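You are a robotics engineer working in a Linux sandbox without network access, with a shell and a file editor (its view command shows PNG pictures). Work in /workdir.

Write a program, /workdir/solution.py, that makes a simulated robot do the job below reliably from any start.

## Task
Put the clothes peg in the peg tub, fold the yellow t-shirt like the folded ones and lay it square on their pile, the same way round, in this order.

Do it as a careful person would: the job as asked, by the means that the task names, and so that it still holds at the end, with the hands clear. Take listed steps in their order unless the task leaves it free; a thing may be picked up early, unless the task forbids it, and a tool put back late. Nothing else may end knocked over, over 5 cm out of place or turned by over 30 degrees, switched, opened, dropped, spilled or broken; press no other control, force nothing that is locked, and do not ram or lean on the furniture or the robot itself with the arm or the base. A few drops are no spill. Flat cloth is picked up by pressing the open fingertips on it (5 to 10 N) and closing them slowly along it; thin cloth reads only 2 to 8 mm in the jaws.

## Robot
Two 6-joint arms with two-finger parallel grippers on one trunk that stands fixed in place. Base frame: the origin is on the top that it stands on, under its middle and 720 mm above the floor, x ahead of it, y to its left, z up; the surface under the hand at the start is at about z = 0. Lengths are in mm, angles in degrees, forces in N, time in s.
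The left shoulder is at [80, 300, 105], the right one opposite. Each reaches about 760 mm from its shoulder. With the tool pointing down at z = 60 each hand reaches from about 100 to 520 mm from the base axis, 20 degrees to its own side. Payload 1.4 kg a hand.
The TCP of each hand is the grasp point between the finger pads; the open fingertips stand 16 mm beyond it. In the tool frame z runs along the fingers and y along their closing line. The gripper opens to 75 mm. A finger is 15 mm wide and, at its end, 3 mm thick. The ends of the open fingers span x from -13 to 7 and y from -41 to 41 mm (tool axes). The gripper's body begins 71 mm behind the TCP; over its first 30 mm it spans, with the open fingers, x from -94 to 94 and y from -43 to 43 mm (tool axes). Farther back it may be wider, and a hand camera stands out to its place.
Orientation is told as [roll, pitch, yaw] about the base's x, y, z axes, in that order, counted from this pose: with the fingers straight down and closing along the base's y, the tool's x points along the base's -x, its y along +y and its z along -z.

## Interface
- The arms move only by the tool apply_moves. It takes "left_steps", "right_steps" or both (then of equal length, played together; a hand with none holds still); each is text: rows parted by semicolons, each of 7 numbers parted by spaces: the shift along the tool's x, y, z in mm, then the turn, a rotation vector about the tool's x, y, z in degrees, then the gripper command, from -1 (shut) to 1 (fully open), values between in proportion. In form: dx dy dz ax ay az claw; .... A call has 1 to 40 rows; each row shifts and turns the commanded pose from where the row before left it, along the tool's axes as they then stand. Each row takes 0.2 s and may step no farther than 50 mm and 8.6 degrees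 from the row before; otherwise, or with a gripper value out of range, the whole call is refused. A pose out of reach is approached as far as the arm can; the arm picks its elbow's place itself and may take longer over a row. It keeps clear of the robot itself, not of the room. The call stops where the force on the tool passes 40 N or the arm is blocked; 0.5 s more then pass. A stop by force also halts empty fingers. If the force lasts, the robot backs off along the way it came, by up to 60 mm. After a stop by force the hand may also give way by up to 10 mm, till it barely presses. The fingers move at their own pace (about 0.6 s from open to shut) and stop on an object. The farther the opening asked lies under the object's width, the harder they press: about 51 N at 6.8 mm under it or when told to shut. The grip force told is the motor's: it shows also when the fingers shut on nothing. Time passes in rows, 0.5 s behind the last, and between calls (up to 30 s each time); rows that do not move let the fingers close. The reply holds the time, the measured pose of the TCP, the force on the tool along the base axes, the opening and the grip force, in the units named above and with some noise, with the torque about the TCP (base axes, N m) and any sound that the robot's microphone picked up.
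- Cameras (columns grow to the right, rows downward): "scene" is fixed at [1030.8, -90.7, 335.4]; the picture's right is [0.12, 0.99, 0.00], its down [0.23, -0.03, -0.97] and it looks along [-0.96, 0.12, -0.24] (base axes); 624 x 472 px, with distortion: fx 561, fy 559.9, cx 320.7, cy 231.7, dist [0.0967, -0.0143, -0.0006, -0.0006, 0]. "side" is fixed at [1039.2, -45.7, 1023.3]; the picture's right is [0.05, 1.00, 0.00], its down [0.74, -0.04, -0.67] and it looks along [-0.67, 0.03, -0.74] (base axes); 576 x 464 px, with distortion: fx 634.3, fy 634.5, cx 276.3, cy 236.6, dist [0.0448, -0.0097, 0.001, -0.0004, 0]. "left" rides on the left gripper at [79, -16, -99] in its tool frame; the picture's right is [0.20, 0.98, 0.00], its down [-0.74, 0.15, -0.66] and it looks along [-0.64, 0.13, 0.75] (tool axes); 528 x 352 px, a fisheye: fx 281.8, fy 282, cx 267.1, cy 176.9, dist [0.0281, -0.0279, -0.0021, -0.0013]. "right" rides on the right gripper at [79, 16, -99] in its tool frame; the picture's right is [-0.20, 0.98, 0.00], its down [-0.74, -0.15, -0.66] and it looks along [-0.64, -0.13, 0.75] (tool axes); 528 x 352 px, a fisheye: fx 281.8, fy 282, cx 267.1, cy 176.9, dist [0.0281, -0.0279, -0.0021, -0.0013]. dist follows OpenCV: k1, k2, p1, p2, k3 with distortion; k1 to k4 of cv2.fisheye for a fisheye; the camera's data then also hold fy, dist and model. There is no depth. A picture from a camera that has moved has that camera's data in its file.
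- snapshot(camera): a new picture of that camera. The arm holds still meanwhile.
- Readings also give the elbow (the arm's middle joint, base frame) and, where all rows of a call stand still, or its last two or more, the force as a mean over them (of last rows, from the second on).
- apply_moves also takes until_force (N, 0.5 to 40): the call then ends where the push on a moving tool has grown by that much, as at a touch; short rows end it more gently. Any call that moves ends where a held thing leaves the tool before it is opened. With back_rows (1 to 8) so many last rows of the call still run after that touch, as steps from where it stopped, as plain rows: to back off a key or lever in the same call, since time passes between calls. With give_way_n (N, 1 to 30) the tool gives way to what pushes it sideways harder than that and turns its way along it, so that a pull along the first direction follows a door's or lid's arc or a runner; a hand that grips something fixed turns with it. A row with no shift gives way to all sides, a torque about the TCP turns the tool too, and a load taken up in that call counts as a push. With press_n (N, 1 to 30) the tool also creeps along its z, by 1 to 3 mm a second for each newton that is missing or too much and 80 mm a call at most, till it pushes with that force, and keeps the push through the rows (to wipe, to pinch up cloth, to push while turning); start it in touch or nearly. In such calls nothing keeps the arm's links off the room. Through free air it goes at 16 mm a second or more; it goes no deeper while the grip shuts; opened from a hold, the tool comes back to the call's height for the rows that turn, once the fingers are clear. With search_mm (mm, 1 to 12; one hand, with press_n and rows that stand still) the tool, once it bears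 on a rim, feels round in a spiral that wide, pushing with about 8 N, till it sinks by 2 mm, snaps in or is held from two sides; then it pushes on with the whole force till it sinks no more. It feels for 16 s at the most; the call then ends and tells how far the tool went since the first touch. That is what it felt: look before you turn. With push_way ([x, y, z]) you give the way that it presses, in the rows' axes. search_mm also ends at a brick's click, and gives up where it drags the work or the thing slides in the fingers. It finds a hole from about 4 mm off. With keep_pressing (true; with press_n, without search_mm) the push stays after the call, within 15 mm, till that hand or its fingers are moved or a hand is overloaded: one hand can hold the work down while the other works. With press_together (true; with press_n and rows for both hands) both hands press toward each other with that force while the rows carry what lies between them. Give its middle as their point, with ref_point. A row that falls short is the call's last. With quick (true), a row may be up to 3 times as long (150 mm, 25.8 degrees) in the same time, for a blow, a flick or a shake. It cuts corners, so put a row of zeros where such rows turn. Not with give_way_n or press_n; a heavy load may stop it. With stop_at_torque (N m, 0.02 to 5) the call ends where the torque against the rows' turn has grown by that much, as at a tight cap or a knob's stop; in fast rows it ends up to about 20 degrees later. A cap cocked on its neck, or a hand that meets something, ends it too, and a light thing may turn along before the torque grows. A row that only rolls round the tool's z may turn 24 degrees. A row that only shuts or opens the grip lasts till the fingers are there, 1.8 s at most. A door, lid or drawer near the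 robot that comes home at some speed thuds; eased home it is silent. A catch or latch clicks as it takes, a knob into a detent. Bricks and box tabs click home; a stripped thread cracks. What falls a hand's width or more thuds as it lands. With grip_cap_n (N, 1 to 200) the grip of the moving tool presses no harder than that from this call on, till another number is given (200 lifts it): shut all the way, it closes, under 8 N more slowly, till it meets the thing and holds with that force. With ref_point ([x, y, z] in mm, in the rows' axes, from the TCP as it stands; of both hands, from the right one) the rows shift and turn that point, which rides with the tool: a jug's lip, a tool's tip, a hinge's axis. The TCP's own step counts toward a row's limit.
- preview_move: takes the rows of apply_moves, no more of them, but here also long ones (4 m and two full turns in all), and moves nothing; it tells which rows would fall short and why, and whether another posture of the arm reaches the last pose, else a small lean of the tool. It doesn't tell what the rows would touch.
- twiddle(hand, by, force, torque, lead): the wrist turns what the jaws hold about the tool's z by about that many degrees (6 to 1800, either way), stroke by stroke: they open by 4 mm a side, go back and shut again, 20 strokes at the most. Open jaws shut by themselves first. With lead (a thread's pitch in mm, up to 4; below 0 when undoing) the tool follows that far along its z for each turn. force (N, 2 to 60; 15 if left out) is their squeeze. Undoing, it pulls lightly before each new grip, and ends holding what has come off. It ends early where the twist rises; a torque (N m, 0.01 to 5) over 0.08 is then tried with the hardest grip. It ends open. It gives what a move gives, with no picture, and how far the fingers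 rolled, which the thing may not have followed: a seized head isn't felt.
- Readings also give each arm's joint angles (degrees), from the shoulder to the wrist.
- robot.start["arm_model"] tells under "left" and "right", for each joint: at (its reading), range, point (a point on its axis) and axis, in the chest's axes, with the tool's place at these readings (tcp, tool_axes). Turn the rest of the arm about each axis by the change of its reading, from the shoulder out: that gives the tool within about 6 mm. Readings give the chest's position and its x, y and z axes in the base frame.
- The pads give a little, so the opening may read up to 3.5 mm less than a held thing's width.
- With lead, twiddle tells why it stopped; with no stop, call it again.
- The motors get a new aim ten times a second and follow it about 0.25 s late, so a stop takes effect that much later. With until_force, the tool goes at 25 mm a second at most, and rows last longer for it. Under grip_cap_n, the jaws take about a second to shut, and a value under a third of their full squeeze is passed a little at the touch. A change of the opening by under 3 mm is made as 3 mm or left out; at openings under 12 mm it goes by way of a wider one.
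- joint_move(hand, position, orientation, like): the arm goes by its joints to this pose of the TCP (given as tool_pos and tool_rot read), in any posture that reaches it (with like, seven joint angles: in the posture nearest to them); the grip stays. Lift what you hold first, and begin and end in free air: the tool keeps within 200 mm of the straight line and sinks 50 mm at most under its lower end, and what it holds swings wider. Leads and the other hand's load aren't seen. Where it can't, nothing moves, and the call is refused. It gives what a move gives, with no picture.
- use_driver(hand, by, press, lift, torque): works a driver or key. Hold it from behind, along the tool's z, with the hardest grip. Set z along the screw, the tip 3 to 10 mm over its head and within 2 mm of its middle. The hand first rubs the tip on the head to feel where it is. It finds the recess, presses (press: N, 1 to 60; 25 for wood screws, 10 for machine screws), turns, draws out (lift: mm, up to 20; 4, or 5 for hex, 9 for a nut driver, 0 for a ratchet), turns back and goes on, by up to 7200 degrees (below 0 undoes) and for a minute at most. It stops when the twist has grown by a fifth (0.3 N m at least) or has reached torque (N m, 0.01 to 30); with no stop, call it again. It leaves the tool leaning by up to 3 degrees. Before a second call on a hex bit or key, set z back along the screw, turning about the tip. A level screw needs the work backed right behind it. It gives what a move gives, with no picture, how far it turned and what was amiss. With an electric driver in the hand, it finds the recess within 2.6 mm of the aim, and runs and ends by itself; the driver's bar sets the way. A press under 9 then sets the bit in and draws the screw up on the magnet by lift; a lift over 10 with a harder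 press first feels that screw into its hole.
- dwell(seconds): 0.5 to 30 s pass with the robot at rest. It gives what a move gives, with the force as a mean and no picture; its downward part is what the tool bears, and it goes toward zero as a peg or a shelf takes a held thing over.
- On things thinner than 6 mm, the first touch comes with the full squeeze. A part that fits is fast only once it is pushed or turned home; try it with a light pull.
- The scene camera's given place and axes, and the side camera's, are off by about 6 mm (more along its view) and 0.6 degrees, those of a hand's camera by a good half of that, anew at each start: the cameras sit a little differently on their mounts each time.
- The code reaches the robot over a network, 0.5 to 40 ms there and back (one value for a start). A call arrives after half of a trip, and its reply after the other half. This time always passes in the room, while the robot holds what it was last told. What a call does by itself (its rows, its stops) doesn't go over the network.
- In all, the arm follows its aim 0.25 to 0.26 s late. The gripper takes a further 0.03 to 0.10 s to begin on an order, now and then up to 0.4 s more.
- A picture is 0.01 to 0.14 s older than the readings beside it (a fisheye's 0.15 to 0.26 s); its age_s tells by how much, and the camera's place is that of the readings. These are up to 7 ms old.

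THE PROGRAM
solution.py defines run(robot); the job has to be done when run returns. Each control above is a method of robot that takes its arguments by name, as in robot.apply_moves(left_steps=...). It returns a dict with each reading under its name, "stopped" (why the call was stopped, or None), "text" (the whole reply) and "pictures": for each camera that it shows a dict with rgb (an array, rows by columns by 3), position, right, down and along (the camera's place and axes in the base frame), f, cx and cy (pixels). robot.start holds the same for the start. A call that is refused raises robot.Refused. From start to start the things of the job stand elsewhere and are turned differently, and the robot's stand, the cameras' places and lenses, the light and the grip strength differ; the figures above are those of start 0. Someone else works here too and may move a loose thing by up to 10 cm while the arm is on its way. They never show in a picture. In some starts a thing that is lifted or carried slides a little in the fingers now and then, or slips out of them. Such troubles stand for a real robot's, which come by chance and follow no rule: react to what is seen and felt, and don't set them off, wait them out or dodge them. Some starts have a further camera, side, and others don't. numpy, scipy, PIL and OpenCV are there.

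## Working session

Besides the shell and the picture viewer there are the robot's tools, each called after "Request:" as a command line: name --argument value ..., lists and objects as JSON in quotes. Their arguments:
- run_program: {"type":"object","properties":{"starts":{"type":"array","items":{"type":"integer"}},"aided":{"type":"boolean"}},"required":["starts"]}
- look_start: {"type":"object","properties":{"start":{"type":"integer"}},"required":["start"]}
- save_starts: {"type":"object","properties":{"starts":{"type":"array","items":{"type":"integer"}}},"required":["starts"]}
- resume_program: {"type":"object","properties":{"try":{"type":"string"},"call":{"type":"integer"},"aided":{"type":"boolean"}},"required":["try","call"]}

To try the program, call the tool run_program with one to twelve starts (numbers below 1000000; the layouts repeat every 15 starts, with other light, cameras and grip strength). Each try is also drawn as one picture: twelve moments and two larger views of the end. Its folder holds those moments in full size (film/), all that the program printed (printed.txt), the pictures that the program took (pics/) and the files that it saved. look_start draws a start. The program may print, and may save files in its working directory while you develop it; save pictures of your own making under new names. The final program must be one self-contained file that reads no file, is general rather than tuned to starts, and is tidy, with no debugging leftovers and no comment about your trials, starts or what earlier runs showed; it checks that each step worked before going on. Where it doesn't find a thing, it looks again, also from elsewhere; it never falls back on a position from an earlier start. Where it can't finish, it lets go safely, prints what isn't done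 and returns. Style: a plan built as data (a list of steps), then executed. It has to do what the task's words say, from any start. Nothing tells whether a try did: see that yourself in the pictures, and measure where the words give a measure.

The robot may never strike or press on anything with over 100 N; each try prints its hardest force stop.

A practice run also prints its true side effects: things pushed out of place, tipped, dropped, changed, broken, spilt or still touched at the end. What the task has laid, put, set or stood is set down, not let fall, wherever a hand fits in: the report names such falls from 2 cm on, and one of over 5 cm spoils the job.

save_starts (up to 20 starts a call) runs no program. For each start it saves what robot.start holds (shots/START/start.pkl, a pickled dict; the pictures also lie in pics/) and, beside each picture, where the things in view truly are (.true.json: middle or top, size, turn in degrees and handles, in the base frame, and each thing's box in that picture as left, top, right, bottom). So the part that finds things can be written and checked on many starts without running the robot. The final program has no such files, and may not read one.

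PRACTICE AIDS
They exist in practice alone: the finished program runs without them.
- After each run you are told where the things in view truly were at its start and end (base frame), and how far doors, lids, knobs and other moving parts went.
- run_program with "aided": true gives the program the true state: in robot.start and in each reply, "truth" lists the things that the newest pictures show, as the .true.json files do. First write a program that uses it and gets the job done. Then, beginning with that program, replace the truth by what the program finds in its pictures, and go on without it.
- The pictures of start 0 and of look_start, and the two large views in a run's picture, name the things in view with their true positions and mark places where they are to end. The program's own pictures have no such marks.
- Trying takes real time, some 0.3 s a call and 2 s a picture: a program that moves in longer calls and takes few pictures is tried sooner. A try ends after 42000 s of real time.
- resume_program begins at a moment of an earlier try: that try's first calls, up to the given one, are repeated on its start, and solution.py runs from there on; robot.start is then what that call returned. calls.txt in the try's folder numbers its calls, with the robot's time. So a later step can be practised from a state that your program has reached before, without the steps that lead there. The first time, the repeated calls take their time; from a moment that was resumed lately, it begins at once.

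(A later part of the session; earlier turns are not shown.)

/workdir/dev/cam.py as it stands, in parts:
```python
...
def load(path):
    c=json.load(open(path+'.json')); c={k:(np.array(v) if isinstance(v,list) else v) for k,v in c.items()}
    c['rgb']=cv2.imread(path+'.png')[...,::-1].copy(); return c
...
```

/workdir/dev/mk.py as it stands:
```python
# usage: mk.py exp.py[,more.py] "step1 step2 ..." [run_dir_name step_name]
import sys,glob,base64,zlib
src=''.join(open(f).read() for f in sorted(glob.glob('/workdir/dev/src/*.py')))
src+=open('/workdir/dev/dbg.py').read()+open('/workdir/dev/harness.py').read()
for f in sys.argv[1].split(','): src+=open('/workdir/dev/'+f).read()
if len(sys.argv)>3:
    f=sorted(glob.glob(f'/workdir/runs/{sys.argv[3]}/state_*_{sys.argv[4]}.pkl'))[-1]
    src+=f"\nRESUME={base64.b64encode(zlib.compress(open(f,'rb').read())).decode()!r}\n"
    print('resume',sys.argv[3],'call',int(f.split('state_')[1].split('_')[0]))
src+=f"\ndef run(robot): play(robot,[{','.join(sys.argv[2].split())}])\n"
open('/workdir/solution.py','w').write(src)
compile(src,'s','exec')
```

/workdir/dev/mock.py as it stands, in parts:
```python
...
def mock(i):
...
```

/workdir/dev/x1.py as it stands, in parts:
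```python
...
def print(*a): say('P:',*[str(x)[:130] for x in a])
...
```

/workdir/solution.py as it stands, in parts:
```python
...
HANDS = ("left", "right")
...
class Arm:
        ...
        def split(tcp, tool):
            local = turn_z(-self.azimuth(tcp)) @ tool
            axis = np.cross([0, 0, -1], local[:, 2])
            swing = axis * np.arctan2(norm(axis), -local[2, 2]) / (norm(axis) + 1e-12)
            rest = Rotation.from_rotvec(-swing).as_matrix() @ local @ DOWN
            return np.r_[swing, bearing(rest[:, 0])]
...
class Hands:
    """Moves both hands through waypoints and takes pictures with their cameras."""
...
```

Request:
run_program --starts '[165,166,167,168,169,170,172,174,175,177,178,179]' --aided true

```text
start 165: the program crashed; ended at 0 s after 0 calls; force stops 0; side effects: none; picture: runs/055_start165/film.png
truly, at the start (base frame, mm): clothes peg middle [438.0, -93.0, 9.0], turned 17.0 degrees; tub top [285.0, -222.0, 4.0], turned 76.0 degrees; yellow t-shirt middle [300.0, 235.0, 26.0], its own corners (two of the hem, then the upper outer ends) [[351.0, 266.0, 6.0], [332.0, 216.0, 2.0], [285.0, 267.0, 1.0], [324.0, 91.0, 7.0]], the middle of its top edge [266.0, 191.0, 2.0], 21% lying open; peg tub middle [285.0, -222.0, 25.0], turned 76.0 degrees; price sign middle [363.0, -535.0, 48.0], turned 90.0 degrees; coin plate middle [415.0, -535.0, 38.0], turned 90.0 degrees; parts block middle [383.0, -535.0, 24.0], turned 90.0 degrees; centre rod middle [310.0, -535.0, 70.0], turned 90.0 degrees; chute plate middle [475.0, -535.0, 35.0], turned 90.0 degrees; dosing wheel middle [213.0, -535.0, 21.0], turned 90.0 degrees; folded yellow t-shirt middle [216.0, 572.0, 31.0], turned 102.0 degrees; folded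 yellow t-shirt middle [222.0, 584.0, 52.0], turned 101.0 degrees; folded yellow t-shirt middle [220.0, 579.0, 10.0], turned 99.0 degrees; coin box middle [392.0, -661.0, 51.0], turned 105.0 degrees; domed lid middle [248.0, -665.0, 24.0], turned 90.0 degrees
truly, at the end (base frame, mm): clothes peg middle [438.0, -93.0, 9.0], turned 17.0 degrees; tub top [285.0, -222.0, 4.0], turned 76.0 degrees; yellow t-shirt middle [300.0, 235.0, 26.0], its own corners (two of the hem, then the upper outer ends) [[351.0, 266.0, 6.0], [332.0, 216.0, 2.0], [285.0, 267.0, 1.0], [324.0, 91.0, 7.0]], the middle of its top edge [266.0, 191.0, 2.0], 21% lying open; peg tub middle [285.0, -222.0, 25.0], turned 76.0 degrees; price sign middle [363.0, -535.0, 48.0], turned 90.0 degrees; coin plate middle [415.0, -535.0, 38.0], turned 90.0 degrees; parts block middle [383.0, -535.0, 24.0], turned 90.0 degrees; centre rod middle [310.0, -535.0, 70.0], turned 90.0 degrees; chute plate middle [475.0, -535.0, 35.0], turned 90.0 degrees; dosing wheel middle [213.0, -535.0, 21.0], turned 90.0 degrees; folded yellow t-shirt middle [216.0, 572.0, 31.0], turned 102.0 degrees; folded yellow t-shirt middle [222.0, 584.0, 52.0], turned 101.0 degrees; folded yellow t-shirt middle [220.0, 579.0, 10.0], turned 99.0 degrees; coin box middle [392.0, -661.0, 51.0], turned 105.0 degrees; domed lid middle [248.0, -665.0, 24.0], turned 90.0 degrees
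Traceback (most recent call last):
  File "solution.py", line 1795, in play
    say('==',f.__name__); f(job); save_state(job,f.__name__)
    ~~~^^^^^^^^^^^^^^^^^
  File "solution.py", line 1736, in say
    def say(*a): print(*a,file=LOG,flush=True)
                 ~~~~~^^^^^^^^^^^^^^^^^^^^^^^^
TypeError: print() got an unexpected keyword argument 'file'

During handling of the above exception, another exception occurred:

Traceback (most recent call last):
  File "solution.py", line 1845, in run
    def run(robot): play(robot,[whole])
                    ~~~~^^^^^^^^^^^^^^^
  File "solution.py", line 1797, in play
    import traceback; say('FAILED',traceback.format_exc()[-700:])
                      ~~~^^^^^^^^^^^^^^^^^^^^^^^^^^^^^^^^^^^^^^^^
  File "solution.py", line 1736, in say
    def say(*a): print(*a,file=LOG,flush=True)
                 ~~~~~^^^^^^^^^^^^^^^^^^^^^^^^
TypeError: print() got an unexpected keyword argument 'file'

start 166: the program crashed; ended at 0 s after 0 calls; force stops 0; side effects: none; picture: runs/055_start166/film.png
truly, at the start (base frame, mm): clothes peg middle [396.0, -100.0, 9.0], turned 107.0 degrees; tub top [283.0, -115.0, 4.0], turned -83.0 degrees; yellow t-shirt middle [275.0, 207.0, 26.0], its own corners (two of the hem, then the upper outer ends) [[329.0, 232.0, 6.0], [304.0, 184.0, 2.0], [264.0, 240.0, 1.0], [281.0, 61.0, 7.0]], the middle of its top edge [236.0, 167.0, 2.0], 20% lying open; peg tub middle [283.0, -115.0, 25.0], turned -83.0 degrees; folded yellow t-shirt middle [253.0, 509.0, 31.0], turned 116.0 degrees; folded yellow t-shirt middle [256.0, 515.0, 52.0], turned 115.0 degrees; folded yellow t-shirt middle [255.0, 517.0, 10.0], turned 113.0 degrees; chute plate middle [425.0, -585.0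, 35.0], turned 90.0 degrees; coin plate middle [365.0, -585.0, 38.0], turned 90.0 degrees; price sign middle [313.0, -585.0, 48.0], turned 90.0 degrees; parts block middle [333.0, -585.0, 24.0], turned 90.0 degrees; centre rod middle [260.0, -585.0, 70.0], turned 90.0 degrees; dosing wheel middle [163.0, -585.0, 21.0], turned 90.0 degrees; coin box middle [342.0, -711.0, 51.0], turned 105.0 degrees
truly, at the end (base frame, mm): clothes peg middle [396.0, -100.0, 9.0], turned 107.0 degrees; tub top [283.0, -115.0, 4.0], turned -83.0 degrees; yellow t-shirt middle [275.0, 207.0, 26.0], its own corners (two of the hem, then the upper outer ends) [[329.0, 232.0, 6.0], [304.0, 184.0, 2.0], [264.0, 240.0, 1.0], [281.0, 61.0, 7.0]], the middle of its top edge [236.0, 167.0, 2.0], 20% lying open; peg tub middle [283.0, -115.0, 25.0], turned -83.0 degrees; folded yellow t-shirt middle [253.0, 509.0, 31.0], turned 116.0 degrees; folded yellow t-shirt middle [256.0, 515.0, 52.0], turned 115.0 degrees; folded yellow t-shirt middle [255.0, 517.0, 10.0], turned 113.0 degrees; chute plate middle [425.0, -585.0, 35.0], turned 90.0 degrees; coin plate middle [365.0, -585.0, 38.0], turned 90.0 degrees; price sign middle [313.0, -585.0, 48.0], turned 90.0 degrees; parts block middle [333.0, -585.0, 24.0], turned 90.0 degrees; centre rod middle [260.0, -585.0, 70.0], turned 90.0 degrees; dosing wheel middle [163.0, -585.0, 21.0], turned 90.0 degrees; coin box middle [342.0, -711.0, 51.0], turned 105.0 degrees
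Traceback (most recent call last):
  File "solution.py", line 1795, in play
    say('==',f.__name__); f(job); save_state(job,f.__name__)
    ~~~^^^^^^^^^^^^^^^^^
  File "solution.py", line 1736, in say
    def say(*a): print(*a,file=LOG,flush=True)
                 ~~~~~^^^^^^^^^^^^^^^^^^^^^^^^
TypeError: print() got an unexpected keyword argument 'file'

During handling of the above exception, another exception occurred:

Traceback (most recent call last):
  File "solution.py", line 1845, in run
    def run(robot): play(robot,[whole])
                    ~~~~^^^^^^^^^^^^^^^
  File "solution.py", line 1797, in play
    import traceback; say('FAILED',traceback.format_exc()[-700:])
                      ~~~^^^^^^^^^^^^^^^^^^^^^^^^^^^^^^^^^^^^^^^^
  File "solution.py", line 1736, in say
    def say(*a): print(*a,file=LOG,flush=True)
                 ~~~~~^^^^^^^^^^^^^^^^^^^^^^^^
TypeError: print() got an unexpected keyword argument 'file'

start 167: the program crashed; ended at 0 s after 0 calls; force stops 0; side effects: none; picture: runs/055_start167/film.png
truly, at the start (base frame, mm): clothes peg middle [441.0, -139.0, 9.0], turned -84.0 degrees; tub top [193.0, -6.0, 4.0], turned 173.0 degrees; yellow t-shirt middle [290.0, 246.0, 26.0], its own corners (two of the hem, then the upper outer ends) [[342.0, 276.0, 6.0], [322.0, 226.0, 2.0], [276.0, 278.0, 1.0], [310.0, 102.0, 7.0]], the middle of its top edge [255.0, 203.0, 2.0], 20% lying open; price sign middle [363.0, -535.0, 48.0], turned 90.0 degrees; coin plate middle [415.0, -535.0, 38.0], turned 90.0 degrees; parts block middle [383.0, -535.0, 24.0], turned 90.0 degrees; chute plate middle [475.0, -535.0, 35.0], turned 90.0 degrees; centre rod middle [310.0, -535.0, 70.0], turned 90.0 degrees; folded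 yellow t-shirt middle [237.0, 533.0, 52.0], turned 70.0 degrees; folded yellow t-shirt middle [232.0, 532.0, 31.0], turned 71.0 degrees; folded yellow t-shirt middle [239.0, 534.0, 10.0], turned 68.0 degrees; dosing wheel middle [213.0, -535.0, 21.0], turned 90.0 degrees; peg tub middle [193.0, -6.0, 25.0], turned 173.0 degrees; coin box middle [392.0, -661.0, 51.0], turned 105.0 degrees; domed lid middle [248.0, -665.0, 24.0], turned 90.0 degrees
truly, at the end (base frame, mm): clothes peg middle [441.0, -139.0, 9.0], turned -84.0 degrees; tub top [193.0, -6.0, 4.0], turned 173.0 degrees; yellow t-shirt middle [290.0, 246.0, 26.0], its own corners (two of the hem, then the upper outer ends) [[342.0, 276.0, 6.0], [322.0, 226.0, 2.0], [276.0, 278.0, 1.0], [310.0, 102.0, 7.0]], the middle of its top edge [255.0, 203.0, 2.0], 20% lying open; price sign middle [363.0, -535.0, 48.0], turned 90.0 degrees; coin plate middle [415.0, -535.0, 38.0], turned 90.0 degrees; parts block middle [383.0, -535.0, 24.0], turned 90.0 degrees; chute plate middle [475.0, -535.0, 35.0], turned 90.0 degrees; centre rod middle [310.0, -535.0, 70.0], turned 90.0 degrees; folded yellow t-shirt middle [237.0, 533.0, 52.0], turned 70.0 degrees; folded yellow t-shirt middle [232.0, 532.0, 31.0], turned 71.0 degrees; folded yellow t-shirt middle [239.0, 534.0, 10.0], turned 68.0 degrees; dosing wheel middle [213.0, -535.0, 21.0], turned 90.0 degrees; peg tub middle [193.0, -6.0, 25.0], turned 173.0 degrees; coin box middle [392.0, -661.0, 51.0], turned 105.0 degrees; domed lid middle [248.0, -665.0, 24.0], turned 90.0 degrees
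Traceback (most recent call last):
  File "solution.py", line 1795, in play
    say('==',f.__name__); f(job); save_state(job,f.__name__)
    ~~~^^^^^^^^^^^^^^^^^
  File "solution.py", line 1736, in say
    def say(*a): print(*a,file=LOG,flush=True)
                 ~~~~~^^^^^^^^^^^^^^^^^^^^^^^^
TypeError: print() got an unexpected keyword argument 'file'

During handling of the above exception, another exception occurred:

Traceback (most recent call last):
  File "solution.py", line 1845, in run
    def run(robot): play(robot,[whole])
                    ~~~~^^^^^^^^^^^^^^^
  File "solution.py", line 1797, in play
    import traceback; say('FAILED',traceback.format_exc()[-700:])
                      ~~~^^^^^^^^^^^^^^^^^^^^^^^^^^^^^^^^^^^^^^^^
  File "solution.py", line 1736, in say
    def say(*a): print(*a,file=LOG,flush=True)
                 ~~~~~^^^^^^^^^^^^^^^^^^^^^^^^
TypeError: print() got an unexpected keyword argument 'file'

start 168: the program crashed; ended at 0 s after 0 calls; force stops 0; side effects: none; picture: runs/055_start168/film.png
truly, at the start (base frame, mm): clothes peg middle [292.0, -249.0, 9.0], turned -141.0 degrees; tub top [304.0, -72.0, 4.0], turned 103.0 degrees; yellow t-shirt middle [313.0, 272.0, 26.0], its own corners (two of the hem, then the upper outer ends) [[365.0, 302.0, 6.0], [345.0, 252.0, 2.0], [300.0, 304.0, 1.0], [333.0, 128.0, 7.0]], the middle of its top edge [278.0, 229.0, 2.0], 20% lying open; price sign middle [363.0, -535.0, 48.0], turned 90.0 degrees; coin plate middle [415.0, -535.0, 38.0], turned 90.0 degrees; parts block middle [383.0, -535.0, 24.0], turned 90.0 degrees; chute plate middle [475.0, -535.0, 35.0], turned 90.0 degrees; centre rod middle [310.0, -535.0, 70.0], turned 90.0 degrees;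 peg tub middle [304.0, -72.0, 25.0], turned 103.0 degrees; folded yellow t-shirt middle [198.0, 532.0, 52.0], turned 85.0 degrees; folded yellow t-shirt middle [194.0, 530.0, 31.0], turned 86.0 degrees; dosing wheel middle [213.0, -535.0, 21.0], turned 90.0 degrees; folded yellow t-shirt middle [200.0, 538.0, 10.0], turned 83.0 degrees; coin box middle [392.0, -661.0, 51.0], turned 105.0 degrees; domed lid middle [248.0, -665.0, 24.0], turned 90.0 degrees
truly, at the end (base frame, mm): clothes peg middle [292.0, -249.0, 9.0], turned -141.0 degrees; tub top [304.0, -72.0, 4.0], turned 103.0 degrees; yellow t-shirt middle [313.0, 272.0, 26.0], its own corners (two of the hem, then the upper outer ends) [[365.0, 302.0, 6.0], [345.0, 252.0, 2.0], [300.0, 304.0, 1.0], [333.0, 128.0, 7.0]], the middle of its top edge [278.0, 229.0, 2.0], 20% lying open; price sign middle [363.0, -535.0, 48.0], turned 90.0 degrees; coin plate middle [415.0, -535.0, 38.0], turned 90.0 degrees; parts block middle [383.0, -535.0, 24.0], turned 90.0 degrees; chute plate middle [475.0, -535.0, 35.0], turned 90.0 degrees; centre rod middle [310.0, -535.0, 70.0], turned 90.0 degrees; peg tub middle [304.0, -72.0, 25.0], turned 103.0 degrees; folded yellow t-shirt middle [198.0, 532.0, 52.0], turned 85.0 degrees; folded yellow t-shirt middle [194.0, 530.0, 31.0], turned 86.0 degrees; dosing wheel middle [213.0, -535.0, 21.0], turned 90.0 degrees; folded yellow t-shirt middle [200.0, 538.0, 10.0], turned 83.0 degrees; coin box middle [392.0, -661.0, 51.0], turned 105.0 degrees; domed lid middle [248.0, -665.0, 24.0], turned 90.0 degrees
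Traceback (most recent call last):
  File "solution.py", line 1795, in play
    say('==',f.__name__); f(job); save_state(job,f.__name__)
    ~~~^^^^^^^^^^^^^^^^^
  File "solution.py", line 1736, in say
    def say(*a): print(*a,file=LOG,flush=True)
                 ~~~~~^^^^^^^^^^^^^^^^^^^^^^^^
TypeError: print() got an unexpected keyword argument 'file'

During handling of the above exception, another exception occurred:

Traceback (most recent call last):
  File "solution.py", line 1845, in run
    def run(robot): play(robot,[whole])
                    ~~~~^^^^^^^^^^^^^^^
  File "solution.py", line 1797, in play
    import traceback; say('FAILED',traceback.format_exc()[-700:])
                      ~~~^^^^^^^^^^^^^^^^^^^^^^^^^^^^^^^^^^^^^^^^
  File "solution.py", line 1736, in say
    def say(*a): print(*a,file=LOG,flush=True)
                 ~~~~~^^^^^^^^^^^^^^^^^^^^^^^^
TypeError: print() got an unexpected keyword argument 'file'

start 169: the program crashed; ended at 0 s after 0 calls; force stops 0; side effects: none; picture: runs/055_start169/film.png
truly, at the start (base frame, mm): clothes peg middle [330.0, -42.0, 9.0], turned 71.0 degrees; tub top [459.0, -180.0, 4.0], turned 176.0 degrees; yellow t-shirt middle [303.0, 218.0, 26.0], its own corners (two of the hem, then the upper outer ends) [[353.0, 251.0, 6.0], [335.0, 200.0, 2.0], [287.0, 249.0, 1.0], [331.0, 75.0, 7.0]], the middle of its top edge [270.0, 173.0, 2.0], 20% lying open; peg tub middle [459.0, -180.0, 25.0], turned 176.0 degrees; price sign middle [363.0, -535.0, 48.0], turned 90.0 degrees; coin plate middle [415.0, -535.0, 38.0], turned 90.0 degrees; parts block middle [383.0, -535.0, 24.0], turned 90.0 degrees; chute plate middle [475.0, -535.0, 35.0], turned 90.0 degrees; centre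 rod middle [310.0, -535.0, 70.0], turned 90.0 degrees; dosing wheel middle [213.0, -535.0, 21.0], turned 90.0 degrees; folded yellow t-shirt middle [244.0, 624.0, 52.0], turned 60.0 degrees; folded yellow t-shirt middle [238.0, 619.0, 31.0], turned 61.0 degrees; coin box middle [392.0, -661.0, 51.0], turned 105.0 degrees; folded yellow t-shirt middle [246.0, 622.0, 10.0], turned 58.0 degrees; domed lid middle [248.0, -665.0, 24.0], turned 90.0 degrees
truly, at the end (base frame, mm): clothes peg middle [330.0, -42.0, 9.0], turned 71.0 degrees; tub top [459.0, -180.0, 4.0], turned 176.0 degrees; yellow t-shirt middle [303.0, 218.0, 26.0], its own corners (two of the hem, then the upper outer ends) [[353.0, 251.0, 6.0], [335.0, 200.0, 2.0], [287.0, 249.0, 1.0], [331.0, 75.0, 7.0]], the middle of its top edge [270.0, 173.0, 2.0], 20% lying open; peg tub middle [459.0, -180.0, 25.0], turned 176.0 degrees; price sign middle [363.0, -535.0, 48.0], turned 90.0 degrees; coin plate middle [415.0, -535.0, 38.0], turned 90.0 degrees; parts block middle [383.0, -535.0, 24.0], turned 90.0 degrees; chute plate middle [475.0, -535.0, 35.0], turned 90.0 degrees; centre rod middle [310.0, -535.0, 70.0], turned 90.0 degrees; dosing wheel middle [213.0, -535.0, 21.0], turned 90.0 degrees; folded yellow t-shirt middle [244.0, 624.0, 52.0], turned 60.0 degrees; folded yellow t-shirt middle [238.0, 619.0, 31.0], turned 61.0 degrees; coin box middle [392.0, -661.0, 51.0], turned 105.0 degrees; folded yellow t-shirt middle [246.0, 622.0, 10.0], turned 58.0 degrees; domed lid middle [248.0, -665.0, 24.0], turned 90.0 degrees
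Traceback (most recent call last):
  File "solution.py", line 1795, in play
    say('==',f.__name__); f(job); save_state(job,f.__name__)
    ~~~^^^^^^^^^^^^^^^^^
  File "solution.py", line 1736, in say
    def say(*a): print(*a,file=LOG,flush=True)
                 ~~~~~^^^^^^^^^^^^^^^^^^^^^^^^
TypeError: print() got an unexpected keyword argument 'file'

During handling of the above exception, another exception occurred:

Traceback (most recent call last):
  File "solution.py", line 1845, in run
    def run(robot): play(robot,[whole])
                    ~~~~^^^^^^^^^^^^^^^
  File "solution.py", line 1797, in play
    import traceback; say('FAILED',traceback.format_exc()[-700:])
                      ~~~^^^^^^^^^^^^^^^^^^^^^^^^^^^^^^^^^^^^^^^^
  File "solution.py", line 1736, in say
    def say(*a): print(*a,file=LOG,flush=True)
                 ~~~~~^^^^^^^^^^^^^^^^^^^^^^^^
TypeError: print() got an unexpected keyword argument 'file'

start 170: the program crashed; ended at 0 s after 0 calls; force stops 0; side effects: none; picture: runs/055_start170/film.png
truly, at the start (base frame, mm): clothes peg middle [381.0, -64.0, 9.0], turned -85.0 degrees; tub top [251.0, -104.0, 4.0], turned -49.0 degrees; yellow t-shirt middle [300.0, 264.0, 26.0], its own corners (two of the hem, then the upper outer ends) [[357.0, 282.0, 6.0], [326.0, 238.0, 2.0], [294.0, 299.0, 1.0], [287.0, 119.0, 7.0]], the middle of its top edge [256.0, 230.0, 2.0], 20% lying open; price sign middle [363.0, -535.0, 48.0], turned 90.0 degrees; coin plate middle [415.0, -535.0, 38.0], turned 90.0 degrees; parts block middle [383.0, -535.0, 24.0], turned 90.0 degrees; centre rod middle [310.0, -535.0, 70.0], turned 90.0 degrees; peg tub middle [251.0, -104.0, 25.0], turned -49.0 degrees; chute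 plate middle [475.0, -535.0, 35.0], turned 90.0 degrees; dosing wheel middle [213.0, -535.0, 21.0], turned 90.0 degrees; folded yellow t-shirt middle [211.0, 564.0, 31.0], turned 121.0 degrees; folded yellow t-shirt middle [213.0, 570.0, 52.0], turned 120.0 degrees; folded yellow t-shirt middle [213.0, 572.0, 10.0], turned 118.0 degrees; coin box middle [392.0, -661.0, 51.0], turned 105.0 degrees; domed lid middle [248.0, -665.0, 24.0], turned 90.0 degrees
truly, at the end (base frame, mm): clothes peg middle [381.0, -64.0, 9.0], turned -85.0 degrees; tub top [251.0, -104.0, 4.0], turned -49.0 degrees; yellow t-shirt middle [300.0, 264.0, 26.0], its own corners (two of the hem, then the upper outer ends) [[357.0, 282.0, 6.0], [326.0, 238.0, 2.0], [294.0, 299.0, 1.0], [287.0, 119.0, 7.0]], the middle of its top edge [256.0, 230.0, 2.0], 20% lying open; price sign middle [363.0, -535.0, 48.0], turned 90.0 degrees; coin plate middle [415.0, -535.0, 38.0], turned 90.0 degrees; parts block middle [383.0, -535.0, 24.0], turned 90.0 degrees; centre rod middle [310.0, -535.0, 70.0], turned 90.0 degrees; peg tub middle [251.0, -104.0, 25.0], turned -49.0 degrees; chute plate middle [475.0, -535.0, 35.0], turned 90.0 degrees; dosing wheel middle [213.0, -535.0, 21.0], turned 90.0 degrees; folded yellow t-shirt middle [211.0, 564.0, 31.0], turned 121.0 degrees; folded yellow t-shirt middle [213.0, 570.0, 52.0], turned 120.0 degrees; folded yellow t-shirt middle [213.0, 572.0, 10.0], turned 118.0 degrees; coin box middle [392.0, -661.0, 51.0], turned 105.0 degrees; domed lid middle [248.0, -665.0, 24.0], turned 90.0 degrees
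Traceback (most recent call last):
  File "solution.py", line 1795, in play
    say('==',f.__name__); f(job); save_state(job,f.__name__)
    ~~~^^^^^^^^^^^^^^^^^
  File "solution.py", line 1736, in say
    def say(*a): print(*a,file=LOG,flush=True)
                 ~~~~~^^^^^^^^^^^^^^^^^^^^^^^^
TypeError: print() got an unexpected keyword argument 'file'

During handling of the above exception, another exception occurred:

Traceback (most recent call last):
  File "solution.py", line 1845, in run
    def run(robot): play(robot,[whole])
                    ~~~~^^^^^^^^^^^^^^^
  File "solution.py", line 1797, in play
    import traceback; say('FAILED',traceback.format_exc()[-700:])
                      ~~~^^^^^^^^^^^^^^^^^^^^^^^^^^^^^^^^^^^^^^^^
  File "solution.py", line 1736, in say
    def say(*a): print(*a,file=LOG,flush=True)
                 ~~~~~^^^^^^^^^^^^^^^^^^^^^^^^
TypeError: print() got an unexpected keyword argument 'file'

start 172: the program crashed; ended at 0 s after 0 calls; force stops 0; side effects: none; picture: runs/055_start172/film.png
truly, at the start (base frame, mm): clothes peg middle [348.0, -465.0, 9.0], turned -73.0 degrees; tub top [266.0, -316.0, 4.0], turned 75.0 degrees; yellow t-shirt middle [206.0, -28.0, 26.0], its own corners (two of the hem, then the upper outer ends) [[264.0, -13.0, 6.0], [231.0, -56.0, 2.0], [201.0, 6.0, 1.0], [188.0, -173.0, 7.0]], the middle of its top edge [161.0, -61.0, 2.0], 20% lying open; folded yellow t-shirt middle [285.0, 341.0, 52.0], turned 65.0 degrees; folded yellow t-shirt middle [280.0, 337.0, 31.0], turned 66.0 degrees; folded yellow t-shirt middle [287.0, 339.0, 10.0], turned 64.0 degrees; centre rod middle [260.0, -785.0, 70.0], turned 90.0 degrees; dosing wheel middle [163.0, -785.0,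 21.0], turned 90.0 degrees; parts block middle [333.0, -785.0, 24.0], turned 90.0 degrees; chute plate middle [425.0, -785.0, 35.0], turned 90.0 degrees; domed lid middle [198.0, -915.0, 24.0], turned 90.0 degrees; peg tub middle [266.0, -316.0, 25.0], turned 75.0 degrees; coin box middle [342.0, -911.0, 51.0], turned 105.0 degrees
truly, at the end (base frame, mm): clothes peg middle [348.0, -465.0, 9.0], turned -73.0 degrees; tub top [266.0, -316.0, 4.0], turned 75.0 degrees; yellow t-shirt middle [206.0, -28.0, 26.0], its own corners (two of the hem, then the upper outer ends) [[264.0, -13.0, 6.0], [231.0, -56.0, 2.0], [201.0, 6.0, 1.0], [188.0, -173.0, 7.0]], the middle of its top edge [161.0, -61.0, 2.0], 20% lying open; folded yellow t-shirt middle [285.0, 341.0, 52.0], turned 65.0 degrees; folded yellow t-shirt middle [280.0, 337.0, 31.0], turned 66.0 degrees; folded yellow t-shirt middle [287.0, 339.0, 10.0], turned 64.0 degrees; centre rod middle [260.0, -785.0, 70.0], turned 90.0 degrees; dosing wheel middle [163.0, -785.0, 21.0], turned 90.0 degrees; parts block middle [333.0, -785.0, 24.0], turned 90.0 degrees; chute plate middle [425.0, -785.0, 35.0], turned 90.0 degrees; domed lid middle [198.0, -915.0, 24.0], turned 90.0 degrees; peg tub middle [266.0, -316.0, 25.0], turned 75.0 degrees; coin box middle [342.0, -911.0, 51.0], turned 105.0 degrees
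Traceback (most recent call last):
  File "solution.py", line 1795, in play
    say('==',f.__name__); f(job); save_state(job,f.__name__)
    ~~~^^^^^^^^^^^^^^^^^
  File "solution.py", line 1736, in say
    def say(*a): print(*a,file=LOG,flush=True)
                 ~~~~~^^^^^^^^^^^^^^^^^^^^^^^^
TypeError: print() got an unexpected keyword argument 'file'

During handling of the above exception, another exception occurred:

Traceback (most recent call last):
  File "solution.py", line 1845, in run
    def run(robot): play(robot,[whole])
                    ~~~~^^^^^^^^^^^^^^^
  File "solution.py", line 1797, in play
    import traceback; say('FAILED',traceback.format_exc()[-700:])
                      ~~~^^^^^^^^^^^^^^^^^^^^^^^^^^^^^^^^^^^^^^^^
  File "solution.py", line 1736, in say
    def say(*a): print(*a,file=LOG,flush=True)
                 ~~~~~^^^^^^^^^^^^^^^^^^^^^^^^
TypeError: print() got an unexpected keyword argument 'file'

start 174: the program crashed; ended at 0 s after 0 calls; force stops 0; side effects: none; picture: runs/055_start174/film.png
truly, at the start (base frame, mm): clothes peg middle [426.0, -77.0, 9.0], turned 175.0 degrees; tub top [290.0, -122.0, 4.0], turned 69.0 degrees; yellow t-shirt middle [203.0, 168.0, 26.0], its own corners (two of the hem, then the upper outer ends) [[249.0, 207.0, 6.0], [238.0, 154.0, 2.0], [184.0, 197.0, 1.0], [248.0, 29.0, 7.0]], the middle of its top edge [176.0, 120.0, 2.0], 20% lying open; peg tub middle [290.0, -122.0, 25.0], turned 69.0 degrees; price sign middle [363.0, -535.0, 48.0], turned 90.0 degrees; coin plate middle [415.0, -535.0, 38.0], turned 90.0 degrees; parts block middle [383.0, -535.0, 24.0], turned 90.0 degrees; chute plate middle [475.0, -535.0, 35.0], turned 90.0 degrees; centre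 rod middle [310.0, -535.0, 70.0], turned 90.0 degrees; dosing wheel middle [213.0, -535.0, 21.0], turned 90.0 degrees; folded yellow t-shirt middle [295.0, 644.0, 31.0], turned 75.0 degrees; folded yellow t-shirt middle [301.0, 643.0, 52.0], turned 73.0 degrees; folded yellow t-shirt middle [302.0, 647.0, 10.0], turned 72.0 degrees; coin box middle [392.0, -661.0, 51.0], turned 105.0 degrees; domed lid middle [248.0, -665.0, 24.0], turned 90.0 degrees
truly, at the end (base frame, mm): clothes peg middle [426.0, -77.0, 9.0], turned 175.0 degrees; tub top [290.0, -122.0, 4.0], turned 69.0 degrees; yellow t-shirt middle [203.0, 168.0, 26.0], its own corners (two of the hem, then the upper outer ends) [[249.0, 207.0, 6.0], [238.0, 154.0, 2.0], [184.0, 197.0, 1.0], [248.0, 29.0, 7.0]], the middle of its top edge [176.0, 120.0, 2.0], 20% lying open; peg tub middle [290.0, -122.0, 25.0], turned 69.0 degrees; price sign middle [363.0, -535.0, 48.0], turned 90.0 degrees; coin plate middle [415.0, -535.0, 38.0], turned 90.0 degrees; parts block middle [383.0, -535.0, 24.0], turned 90.0 degrees; chute plate middle [475.0, -535.0, 35.0], turned 90.0 degrees; centre rod middle [310.0, -535.0, 70.0], turned 90.0 degrees; dosing wheel middle [213.0, -535.0, 21.0], turned 90.0 degrees; folded yellow t-shirt middle [295.0, 644.0, 31.0], turned 75.0 degrees; folded yellow t-shirt middle [301.0, 643.0, 52.0], turned 73.0 degrees; folded yellow t-shirt middle [302.0, 647.0, 10.0], turned 72.0 degrees; coin box middle [392.0, -661.0, 51.0], turned 105.0 degrees; domed lid middle [248.0, -665.0, 24.0], turned 90.0 degrees
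Traceback (most recent call last):
  File "solution.py", line 1795, in play
    say('==',f.__name__); f(job); save_state(job,f.__name__)
    ~~~^^^^^^^^^^^^^^^^^
  File "solution.py", line 1736, in say
    def say(*a): print(*a,file=LOG,flush=True)
                 ~~~~~^^^^^^^^^^^^^^^^^^^^^^^^
TypeError: print() got an unexpected keyword argument 'file'

During handling of the above exception, another exception occurred:

Traceback (most recent call last):
  File "solution.py", line 1845, in run
    def run(robot): play(robot,[whole])
                    ~~~~^^^^^^^^^^^^^^^
  File "solution.py", line 1797, in play
    import traceback; say('FAILED',traceback.format_exc()[-700:])
                      ~~~^^^^^^^^^^^^^^^^^^^^^^^^^^^^^^^^^^^^^^^^
  File "solution.py", line 1736, in say
    def say(*a): print(*a,file=LOG,flush=True)
                 ~~~~~^^^^^^^^^^^^^^^^^^^^^^^^
TypeError: print() got an unexpected keyword argument 'file'

start 175: the program crashed; ended at 0 s after 0 calls; force stops 0; side effects: none; picture: runs/055_start175/film.png
truly, at the start (base frame, mm): clothes peg middle [374.0, -14.0, 9.0], turned 114.0 degrees; tub top [228.0, -201.0, 4.0], turned 34.0 degrees; yellow t-shirt middle [216.0, 217.0, 26.0], its own corners (two of the hem, then the upper outer ends) [[264.0, 251.0, 6.0], [249.0, 200.0, 2.0], [199.0, 247.0, 1.0], [250.0, 75.0, 7.0]], the middle of its top edge [185.0, 170.0, 2.0], 20% lying open; peg tub middle [228.0, -201.0, 25.0], turned 34.0 degrees; chute plate middle [375.0, -535.0, 35.0], turned 90.0 degrees; coin plate middle [315.0, -535.0, 38.0], turned 90.0 degrees; parts block middle [283.0, -535.0, 24.0], turned 90.0 degrees; price sign middle [263.0, -535.0, 48.0], turned 90.0 degrees; dosing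 wheel middle [113.0, -535.0, 21.0], turned 90.0 degrees; coin box middle [292.0, -661.0, 51.0], turned 105.0 degrees; folded yellow t-shirt middle [173.0, 626.0, 31.0], turned 88.0 degrees; folded yellow t-shirt middle [177.0, 630.0, 52.0], turned 87.0 degrees; folded yellow t-shirt middle [179.0, 634.0, 10.0], turned 86.0 degrees
truly, at the end (base frame, mm): clothes peg middle [374.0, -14.0, 9.0], turned 114.0 degrees; tub top [228.0, -201.0, 4.0], turned 34.0 degrees; yellow t-shirt middle [216.0, 217.0, 26.0], its own corners (two of the hem, then the upper outer ends) [[264.0, 251.0, 6.0], [249.0, 200.0, 2.0], [199.0, 247.0, 1.0], [250.0, 75.0, 7.0]], the middle of its top edge [185.0, 170.0, 2.0], 20% lying open; peg tub middle [228.0, -201.0, 25.0], turned 34.0 degrees; chute plate middle [375.0, -535.0, 35.0], turned 90.0 degrees; coin plate middle [315.0, -535.0, 38.0], turned 90.0 degrees; parts block middle [283.0, -535.0, 24.0], turned 90.0 degrees; price sign middle [263.0, -535.0, 48.0], turned 90.0 degrees; dosing wheel middle [113.0, -535.0, 21.0], turned 90.0 degrees; coin box middle [292.0, -661.0, 51.0], turned 105.0 degrees; folded yellow t-shirt middle [173.0, 626.0, 31.0], turned 88.0 degrees; folded yellow t-shirt middle [177.0, 630.0, 52.0], turned 87.0 degrees; folded yellow t-shirt middle [179.0, 634.0, 10.0], turned 86.0 degrees
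Traceback (most recent call last):
  File "solution.py", line 1795, in play
    say('==',f.__name__); f(job); save_state(job,f.__name__)
    ~~~^^^^^^^^^^^^^^^^^
  File "solution.py", line 1736, in say
    def say(*a): print(*a,file=LOG,flush=True)
                 ~~~~~^^^^^^^^^^^^^^^^^^^^^^^^
TypeError: print() got an unexpected keyword argument 'file'

During handling of the above exception, another exception occurred:

Traceback (most recent call last):
  File "solution.py", line 1845, in run
    def run(robot): play(robot,[whole])
                    ~~~~^^^^^^^^^^^^^^^
  File "solution.py", line 1797, in play
    import traceback; say('FAILED',traceback.format_exc()[-700:])
                      ~~~^^^^^^^^^^^^^^^^^^^^^^^^^^^^^^^^^^^^^^^^
  File "solution.py", line 1736, in say
    def say(*a): print(*a,file=LOG,flush=True)
                 ~~~~~^^^^^^^^^^^^^^^^^^^^^^^^
TypeError: print() got an unexpected keyword argument 'file'

start 177: the program crashed; ended at 0 s after 0 calls; force stops 0; side effects: none; picture: runs/055_start177/film.png
truly, at the start (base frame, mm): clothes peg middle [420.0, -144.0, 9.0], turned -140.0 degrees; tub top [239.0, -137.0, 4.0], turned 77.0 degrees; yellow t-shirt middle [257.0, 174.0, 26.0], its own corners (two of the hem, then the upper outer ends) [[303.0, 212.0, 6.0], [292.0, 160.0, 2.0], [238.0, 203.0, 1.0], [302.0, 35.0, 7.0]], the middle of its top edge [230.0, 126.0, 2.0], 20% lying open; peg tub middle [239.0, -137.0, 25.0], turned 77.0 degrees; price sign middle [363.0, -535.0, 48.0], turned 90.0 degrees; coin plate middle [415.0, -535.0, 38.0], turned 90.0 degrees; parts block middle [383.0, -535.0, 24.0], turned 90.0 degrees; centre rod middle [310.0, -535.0, 70.0], turned 90.0 degrees; chute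 plate middle [475.0, -535.0, 35.0], turned 90.0 degrees; dosing wheel middle [213.0, -535.0, 21.0], turned 90.0 degrees; folded yellow t-shirt middle [204.0, 546.0, 31.0], turned 112.0 degrees; folded yellow t-shirt middle [208.0, 552.0, 52.0], turned 111.0 degrees; folded yellow t-shirt middle [207.0, 551.0, 10.0], turned 109.0 degrees; coin box middle [392.0, -661.0, 51.0], turned 105.0 degrees; domed lid middle [248.0, -665.0, 24.0], turned 90.0 degrees
truly, at the end (base frame, mm): clothes peg middle [420.0, -144.0, 9.0], turned -140.0 degrees; tub top [239.0, -137.0, 4.0], turned 77.0 degrees; yellow t-shirt middle [257.0, 174.0, 26.0], its own corners (two of the hem, then the upper outer ends) [[303.0, 212.0, 6.0], [292.0, 160.0, 2.0], [238.0, 203.0, 1.0], [302.0, 35.0, 7.0]], the middle of its top edge [230.0, 126.0, 2.0], 20% lying open; peg tub middle [239.0, -137.0, 25.0], turned 77.0 degrees; price sign middle [363.0, -535.0, 48.0], turned 90.0 degrees; coin plate middle [415.0, -535.0, 38.0], turned 90.0 degrees; parts block middle [383.0, -535.0, 24.0], turned 90.0 degrees; centre rod middle [310.0, -535.0, 70.0], turned 90.0 degrees; chute plate middle [475.0, -535.0, 35.0], turned 90.0 degrees; dosing wheel middle [213.0, -535.0, 21.0], turned 90.0 degrees; folded yellow t-shirt middle [204.0, 546.0, 31.0], turned 112.0 degrees; folded yellow t-shirt middle [208.0, 552.0, 52.0], turned 111.0 degrees; folded yellow t-shirt middle [207.0, 551.0, 10.0], turned 109.0 degrees; coin box middle [392.0, -661.0, 51.0], turned 105.0 degrees; domed lid middle [248.0, -665.0, 24.0], turned 90.0 degrees
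Traceback (most recent call last):
  File "solution.py", line 1795, in play
    say('==',f.__name__); f(job); save_state(job,f.__name__)
    ~~~^^^^^^^^^^^^^^^^^
  File "solution.py", line 1736, in say
    def say(*a): print(*a,file=LOG,flush=True)
                 ~~~~~^^^^^^^^^^^^^^^^^^^^^^^^
TypeError: print() got an unexpected keyword argument 'file'

During handling of the above exception, another exception occurred:

Traceback (most recent call last):
  File "solution.py", line 1845, in run
    def run(robot): play(robot,[whole])
                    ~~~~^^^^^^^^^^^^^^^
  File "solution.py", line 1797, in play
    import traceback; say('FAILED',traceback.format_exc()[-700:])
                      ~~~^^^^^^^^^^^^^^^^^^^^^^^^^^^^^^^^^^^^^^^^
  File "solution.py", line 1736, in say
    def say(*a): print(*a,file=LOG,flush=True)
                 ~~~~~^^^^^^^^^^^^^^^^^^^^^^^^
TypeError: print() got an unexpected keyword argument 'file'

start 178: the program crashed; ended at 0 s after 0 calls; force stops 0; side effects: none; picture: runs/055_start178/film.png
truly, at the start (base frame, mm): clothes peg middle [417.0, -224.0, 9.0], turned -88.0 degrees; tub top [357.0, -58.0, 4.0], turned 11.0 degrees; yellow t-shirt middle [217.0, 256.0, 26.0], its own corners (two of the hem, then the upper outer ends) [[265.0, 293.0, 6.0], [251.0, 241.0, 2.0], [199.0, 286.0, 1.0], [257.0, 116.0, 7.0]], the middle of its top edge [189.0, 209.0, 2.0], 20% lying open; price sign middle [363.0, -535.0, 48.0], turned 90.0 degrees; coin plate middle [415.0, -535.0, 38.0], turned 90.0 degrees; parts block middle [383.0, -535.0, 24.0], turned 90.0 degrees; centre rod middle [310.0, -535.0, 70.0], turned 90.0 degrees; peg tub middle [357.0, -58.0, 25.0], turned 11.0 degrees; chute plate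 middle [475.0, -535.0, 35.0], turned 90.0 degrees; folded yellow t-shirt middle [341.0, 583.0, 31.0], turned 110.0 degrees; folded yellow t-shirt middle [345.0, 590.0, 52.0], turned 109.0 degrees; folded yellow t-shirt middle [343.0, 588.0, 10.0], turned 108.0 degrees; dosing wheel middle [213.0, -535.0, 21.0], turned 90.0 degrees; coin box middle [392.0, -661.0, 51.0], turned 105.0 degrees
truly, at the end (base frame, mm): clothes peg middle [417.0, -224.0, 9.0], turned -88.0 degrees; tub top [357.0, -58.0, 4.0], turned 11.0 degrees; yellow t-shirt middle [217.0, 256.0, 26.0], its own corners (two of the hem, then the upper outer ends) [[265.0, 293.0, 6.0], [251.0, 241.0, 2.0], [199.0, 286.0, 1.0], [257.0, 116.0, 7.0]], the middle of its top edge [189.0, 209.0, 2.0], 20% lying open; price sign middle [363.0, -535.0, 48.0], turned 90.0 degrees; coin plate middle [415.0, -535.0, 38.0], turned 90.0 degrees; parts block middle [383.0, -535.0, 24.0], turned 90.0 degrees; centre rod middle [310.0, -535.0, 70.0], turned 90.0 degrees; peg tub middle [357.0, -58.0, 25.0], turned 11.0 degrees; chute plate middle [475.0, -535.0, 35.0], turned 90.0 degrees; folded yellow t-shirt middle [341.0, 583.0, 31.0], turned 110.0 degrees; folded yellow t-shirt middle [345.0, 590.0, 52.0], turned 109.0 degrees; folded yellow t-shirt middle [343.0, 588.0, 10.0], turned 108.0 degrees; dosing wheel middle [213.0, -535.0, 21.0], turned 90.0 degrees; coin box middle [392.0, -661.0, 51.0], turned 105.0 degrees
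Traceback (most recent call last):
  File "solution.py", line 1795, in play
    say('==',f.__name__); f(job); save_state(job,f.__name__)
    ~~~^^^^^^^^^^^^^^^^^
  File "solution.py", line 1736, in say
    def say(*a): print(*a,file=LOG,flush=True)
                 ~~~~~^^^^^^^^^^^^^^^^^^^^^^^^
TypeError: print() got an unexpected keyword argument 'file'

During handling of the above exception, another exception occurred:

Traceback (most recent call last):
  File "solution.py", line 1845, in run
    def run(robot): play(robot,[whole])
                    ~~~~^^^^^^^^^^^^^^^
  File "solution.py", line 1797, in play
    import traceback; say('FAILED',traceback.format_exc()[-700:])
                      ~~~^^^^^^^^^^^^^^^^^^^^^^^^^^^^^^^^^^^^^^^^
  File "solution.py", line 1736, in say
    def say(*a): print(*a,file=LOG,flush=True)
                 ~~~~~^^^^^^^^^^^^^^^^^^^^^^^^
TypeError: print() got an unexpected keyword argument 'file'

start 179: the program crashed; ended at 0 s after 0 calls; force stops 0; side effects: none; picture: runs/055_start179/film.png
truly, at the start (base frame, mm): clothes peg middle [390.0, -262.0, 9.0], turned -143.0 degrees; tub top [250.0, -352.0, 4.0], turned -83.0 degrees; yellow t-shirt middle [203.0, -73.0, 26.0], its own corners (two of the hem, then the upper outer ends) [[261.0, -60.0, 6.0], [227.0, -102.0, 2.0], [199.0, -39.0, 1.0], [180.0, -218.0, 7.0]], the middle of its top edge [157.0, -105.0, 2.0], 20% lying open; folded yellow t-shirt middle [323.0, 239.0, 52.0], turned 94.0 degrees; folded yellow t-shirt middle [316.0, 229.0, 31.0], turned 96.0 degrees; folded yellow t-shirt middle [320.0, 238.0, 10.0], turned 93.0 degrees; peg tub middle [250.0, -352.0, 25.0], turned -83.0 degrees
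truly, at the end (base frame, mm): clothes peg middle [390.0, -262.0, 9.0], turned -143.0 degrees; tub top [250.0, -352.0, 4.0], turned -83.0 degrees; yellow t-shirt middle [203.0, -73.0, 26.0], its own corners (two of the hem, then the upper outer ends) [[261.0, -60.0, 6.0], [227.0, -102.0, 2.0], [199.0, -39.0, 1.0], [180.0, -218.0, 7.0]], the middle of its top edge [157.0, -105.0, 2.0], 20% lying open; folded yellow t-shirt middle [323.0, 239.0, 52.0], turned 94.0 degrees; folded yellow t-shirt middle [316.0, 229.0, 31.0], turned 96.0 degrees; folded yellow t-shirt middle [320.0, 238.0, 10.0], turned 93.0 degrees; peg tub middle [250.0, -352.0, 25.0], turned -83.0 degrees
Traceback (most recent call last):
  File "solution.py", line 1795, in play
    say('==',f.__name__); f(job); save_state(job,f.__name__)
    ~~~^^^^^^^^^^^^^^^^^
  File "solution.py", line 1736, in say
    def say(*a): print(*a,file=LOG,flush=True)
                 ~~~~~^^^^^^^^^^^^^^^^^^^^^^^^
TypeError: print() got an unexpected keyword argument 'file'

During handling of the above exception, another exception occurred:

Traceback (most recent call last):
  File "solution.py", line 1845, in run
    def run(robot): play(robot,[whole])
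                    ~~~~^^^^^^^^^^^^^^^
  File "solution.py", line 1797, in play
    import traceback; say('FAILED',traceback.format_exc()[-700:])
                      ~~~^^^^^^^^^^^^^^^^^^^^^^^^^^^^^^^^^^^^^^^^
  File "solution.py", line 1736, in say
    def say(*a): print(*a,file=LOG,flush=True)
                 ~~~~~^^^^^^^^^^^^^^^^^^^^^^^^
TypeError: print() got an unexpected keyword argument 'file'
```

```bash
cd /workdir/dev; sed -i "s/^def say(\*a): print(\*a,file=LOG,flush=True)/def say(*a): LOG.write(' '.join(map(str,a))+'\\\\n'); LOG.flush()/" dbg.py; grep -n "def say" dbg.py
cat > smoke.py <<'EOF'
# replays the survey of a recorded run through solution.py with a kinematic robot: catches slips in the code
import runpy,os,time
exec(open('/workdir/dev/mock.py').read().split('_mv=Hands.move')[0])
os.makedirs('/tmp/smoke',exist_ok=True); os.chdir('/tmp/smoke')
S=pickle.load(open(sorted(glob.glob('/workdir/shots/*/start.pkl'))[0],'rb'))
class F(Fake):
    class Refused(Exception): pass
    n=0
    def snapshot(s,camera):
        s.n+=1
        if s.n>2: raise KeyboardInterrupt('reached the pictures')
        return dict(pictures={camera:S['pictures'][camera]})
f=F(); f.start['pictures']=S['pictures']
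_r=f.read
def read():
    r=_r(); r.update({h+'_ft_force':[0,0,0] for h in HANDS}); return r
f.read=read
try: runpy.run_path('/workdir/solution.py')['run'](f)
except KeyboardInterrupt as e: print('ok:',e)
if os.path.exists('log.txt'): print(open('log.txt').read()[-500:])
EOF
python3 mk.py x1.py whole; python3 smoke.py
cat > lint.py <<'EOF'
# undefined and unused global names in solution.py
import ast,builtins,symtable,sys,re
src=open('/workdir/solution.py').read(); top=symtable.symtable(src,'s','exec')
defined={s.get_name() for s in top.get_symbols() if s.is_assigned() or s.is_imported() or s.is_namespace()}; used=set()
def walk(t):
    for s in t.get_symbols():
        if s.is_referenced() and (s.is_global() or t is top): used.add(s.get_name())
    for c in t.get_children(): walk(c)
walk(top)
print('undefined',used-defined-set(dir(builtins))); print('unused',defined-used)
print('unused methods',[m for m in re.findall(r'^    def (\w+)\(self',src,re.M) if not re.search(r'\.'+m+r'\b',src) and m[0]!='_'])
EOF
python3 lint.py
```

```text
5:def say(*a): LOG.write(' '.join(map(str,a))+'\n'); LOG.flush()
(hand))
                   ~~~~~~~~~~~~~~~~^^^^^^^^^^^^^^^^^^^^^^^^^^^^^^^^^^^^^^^^^^^^^^^
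  File "/workdir/solution.py", line 514, in clear_of_fingers
    cv2.fillConvexPoly(hidden, cv2.convexHull(np.int32(pixels[pixels[:, 0] > -50])), 1)
    ~~~~~~~~~~~~~~~~~~^^^^^^^^^^^^^^^^^^^^^^^^^^^^^^^^^^^^^^^^^^^^^^^^^^^^^^^^^^^^^^^^^
cv2.error: OpenCV(4.12.0) /io/opencv/modules/imgproc/src/drawing.cpp:2404: error: (-215:Assertion failed) points.checkVector(2, CV_32S) >= 0 in function 'fillConvexPoly'



undefined set()
unused {'cKDTree', 'CL', 'run'}
unused methods ['on_level']
```

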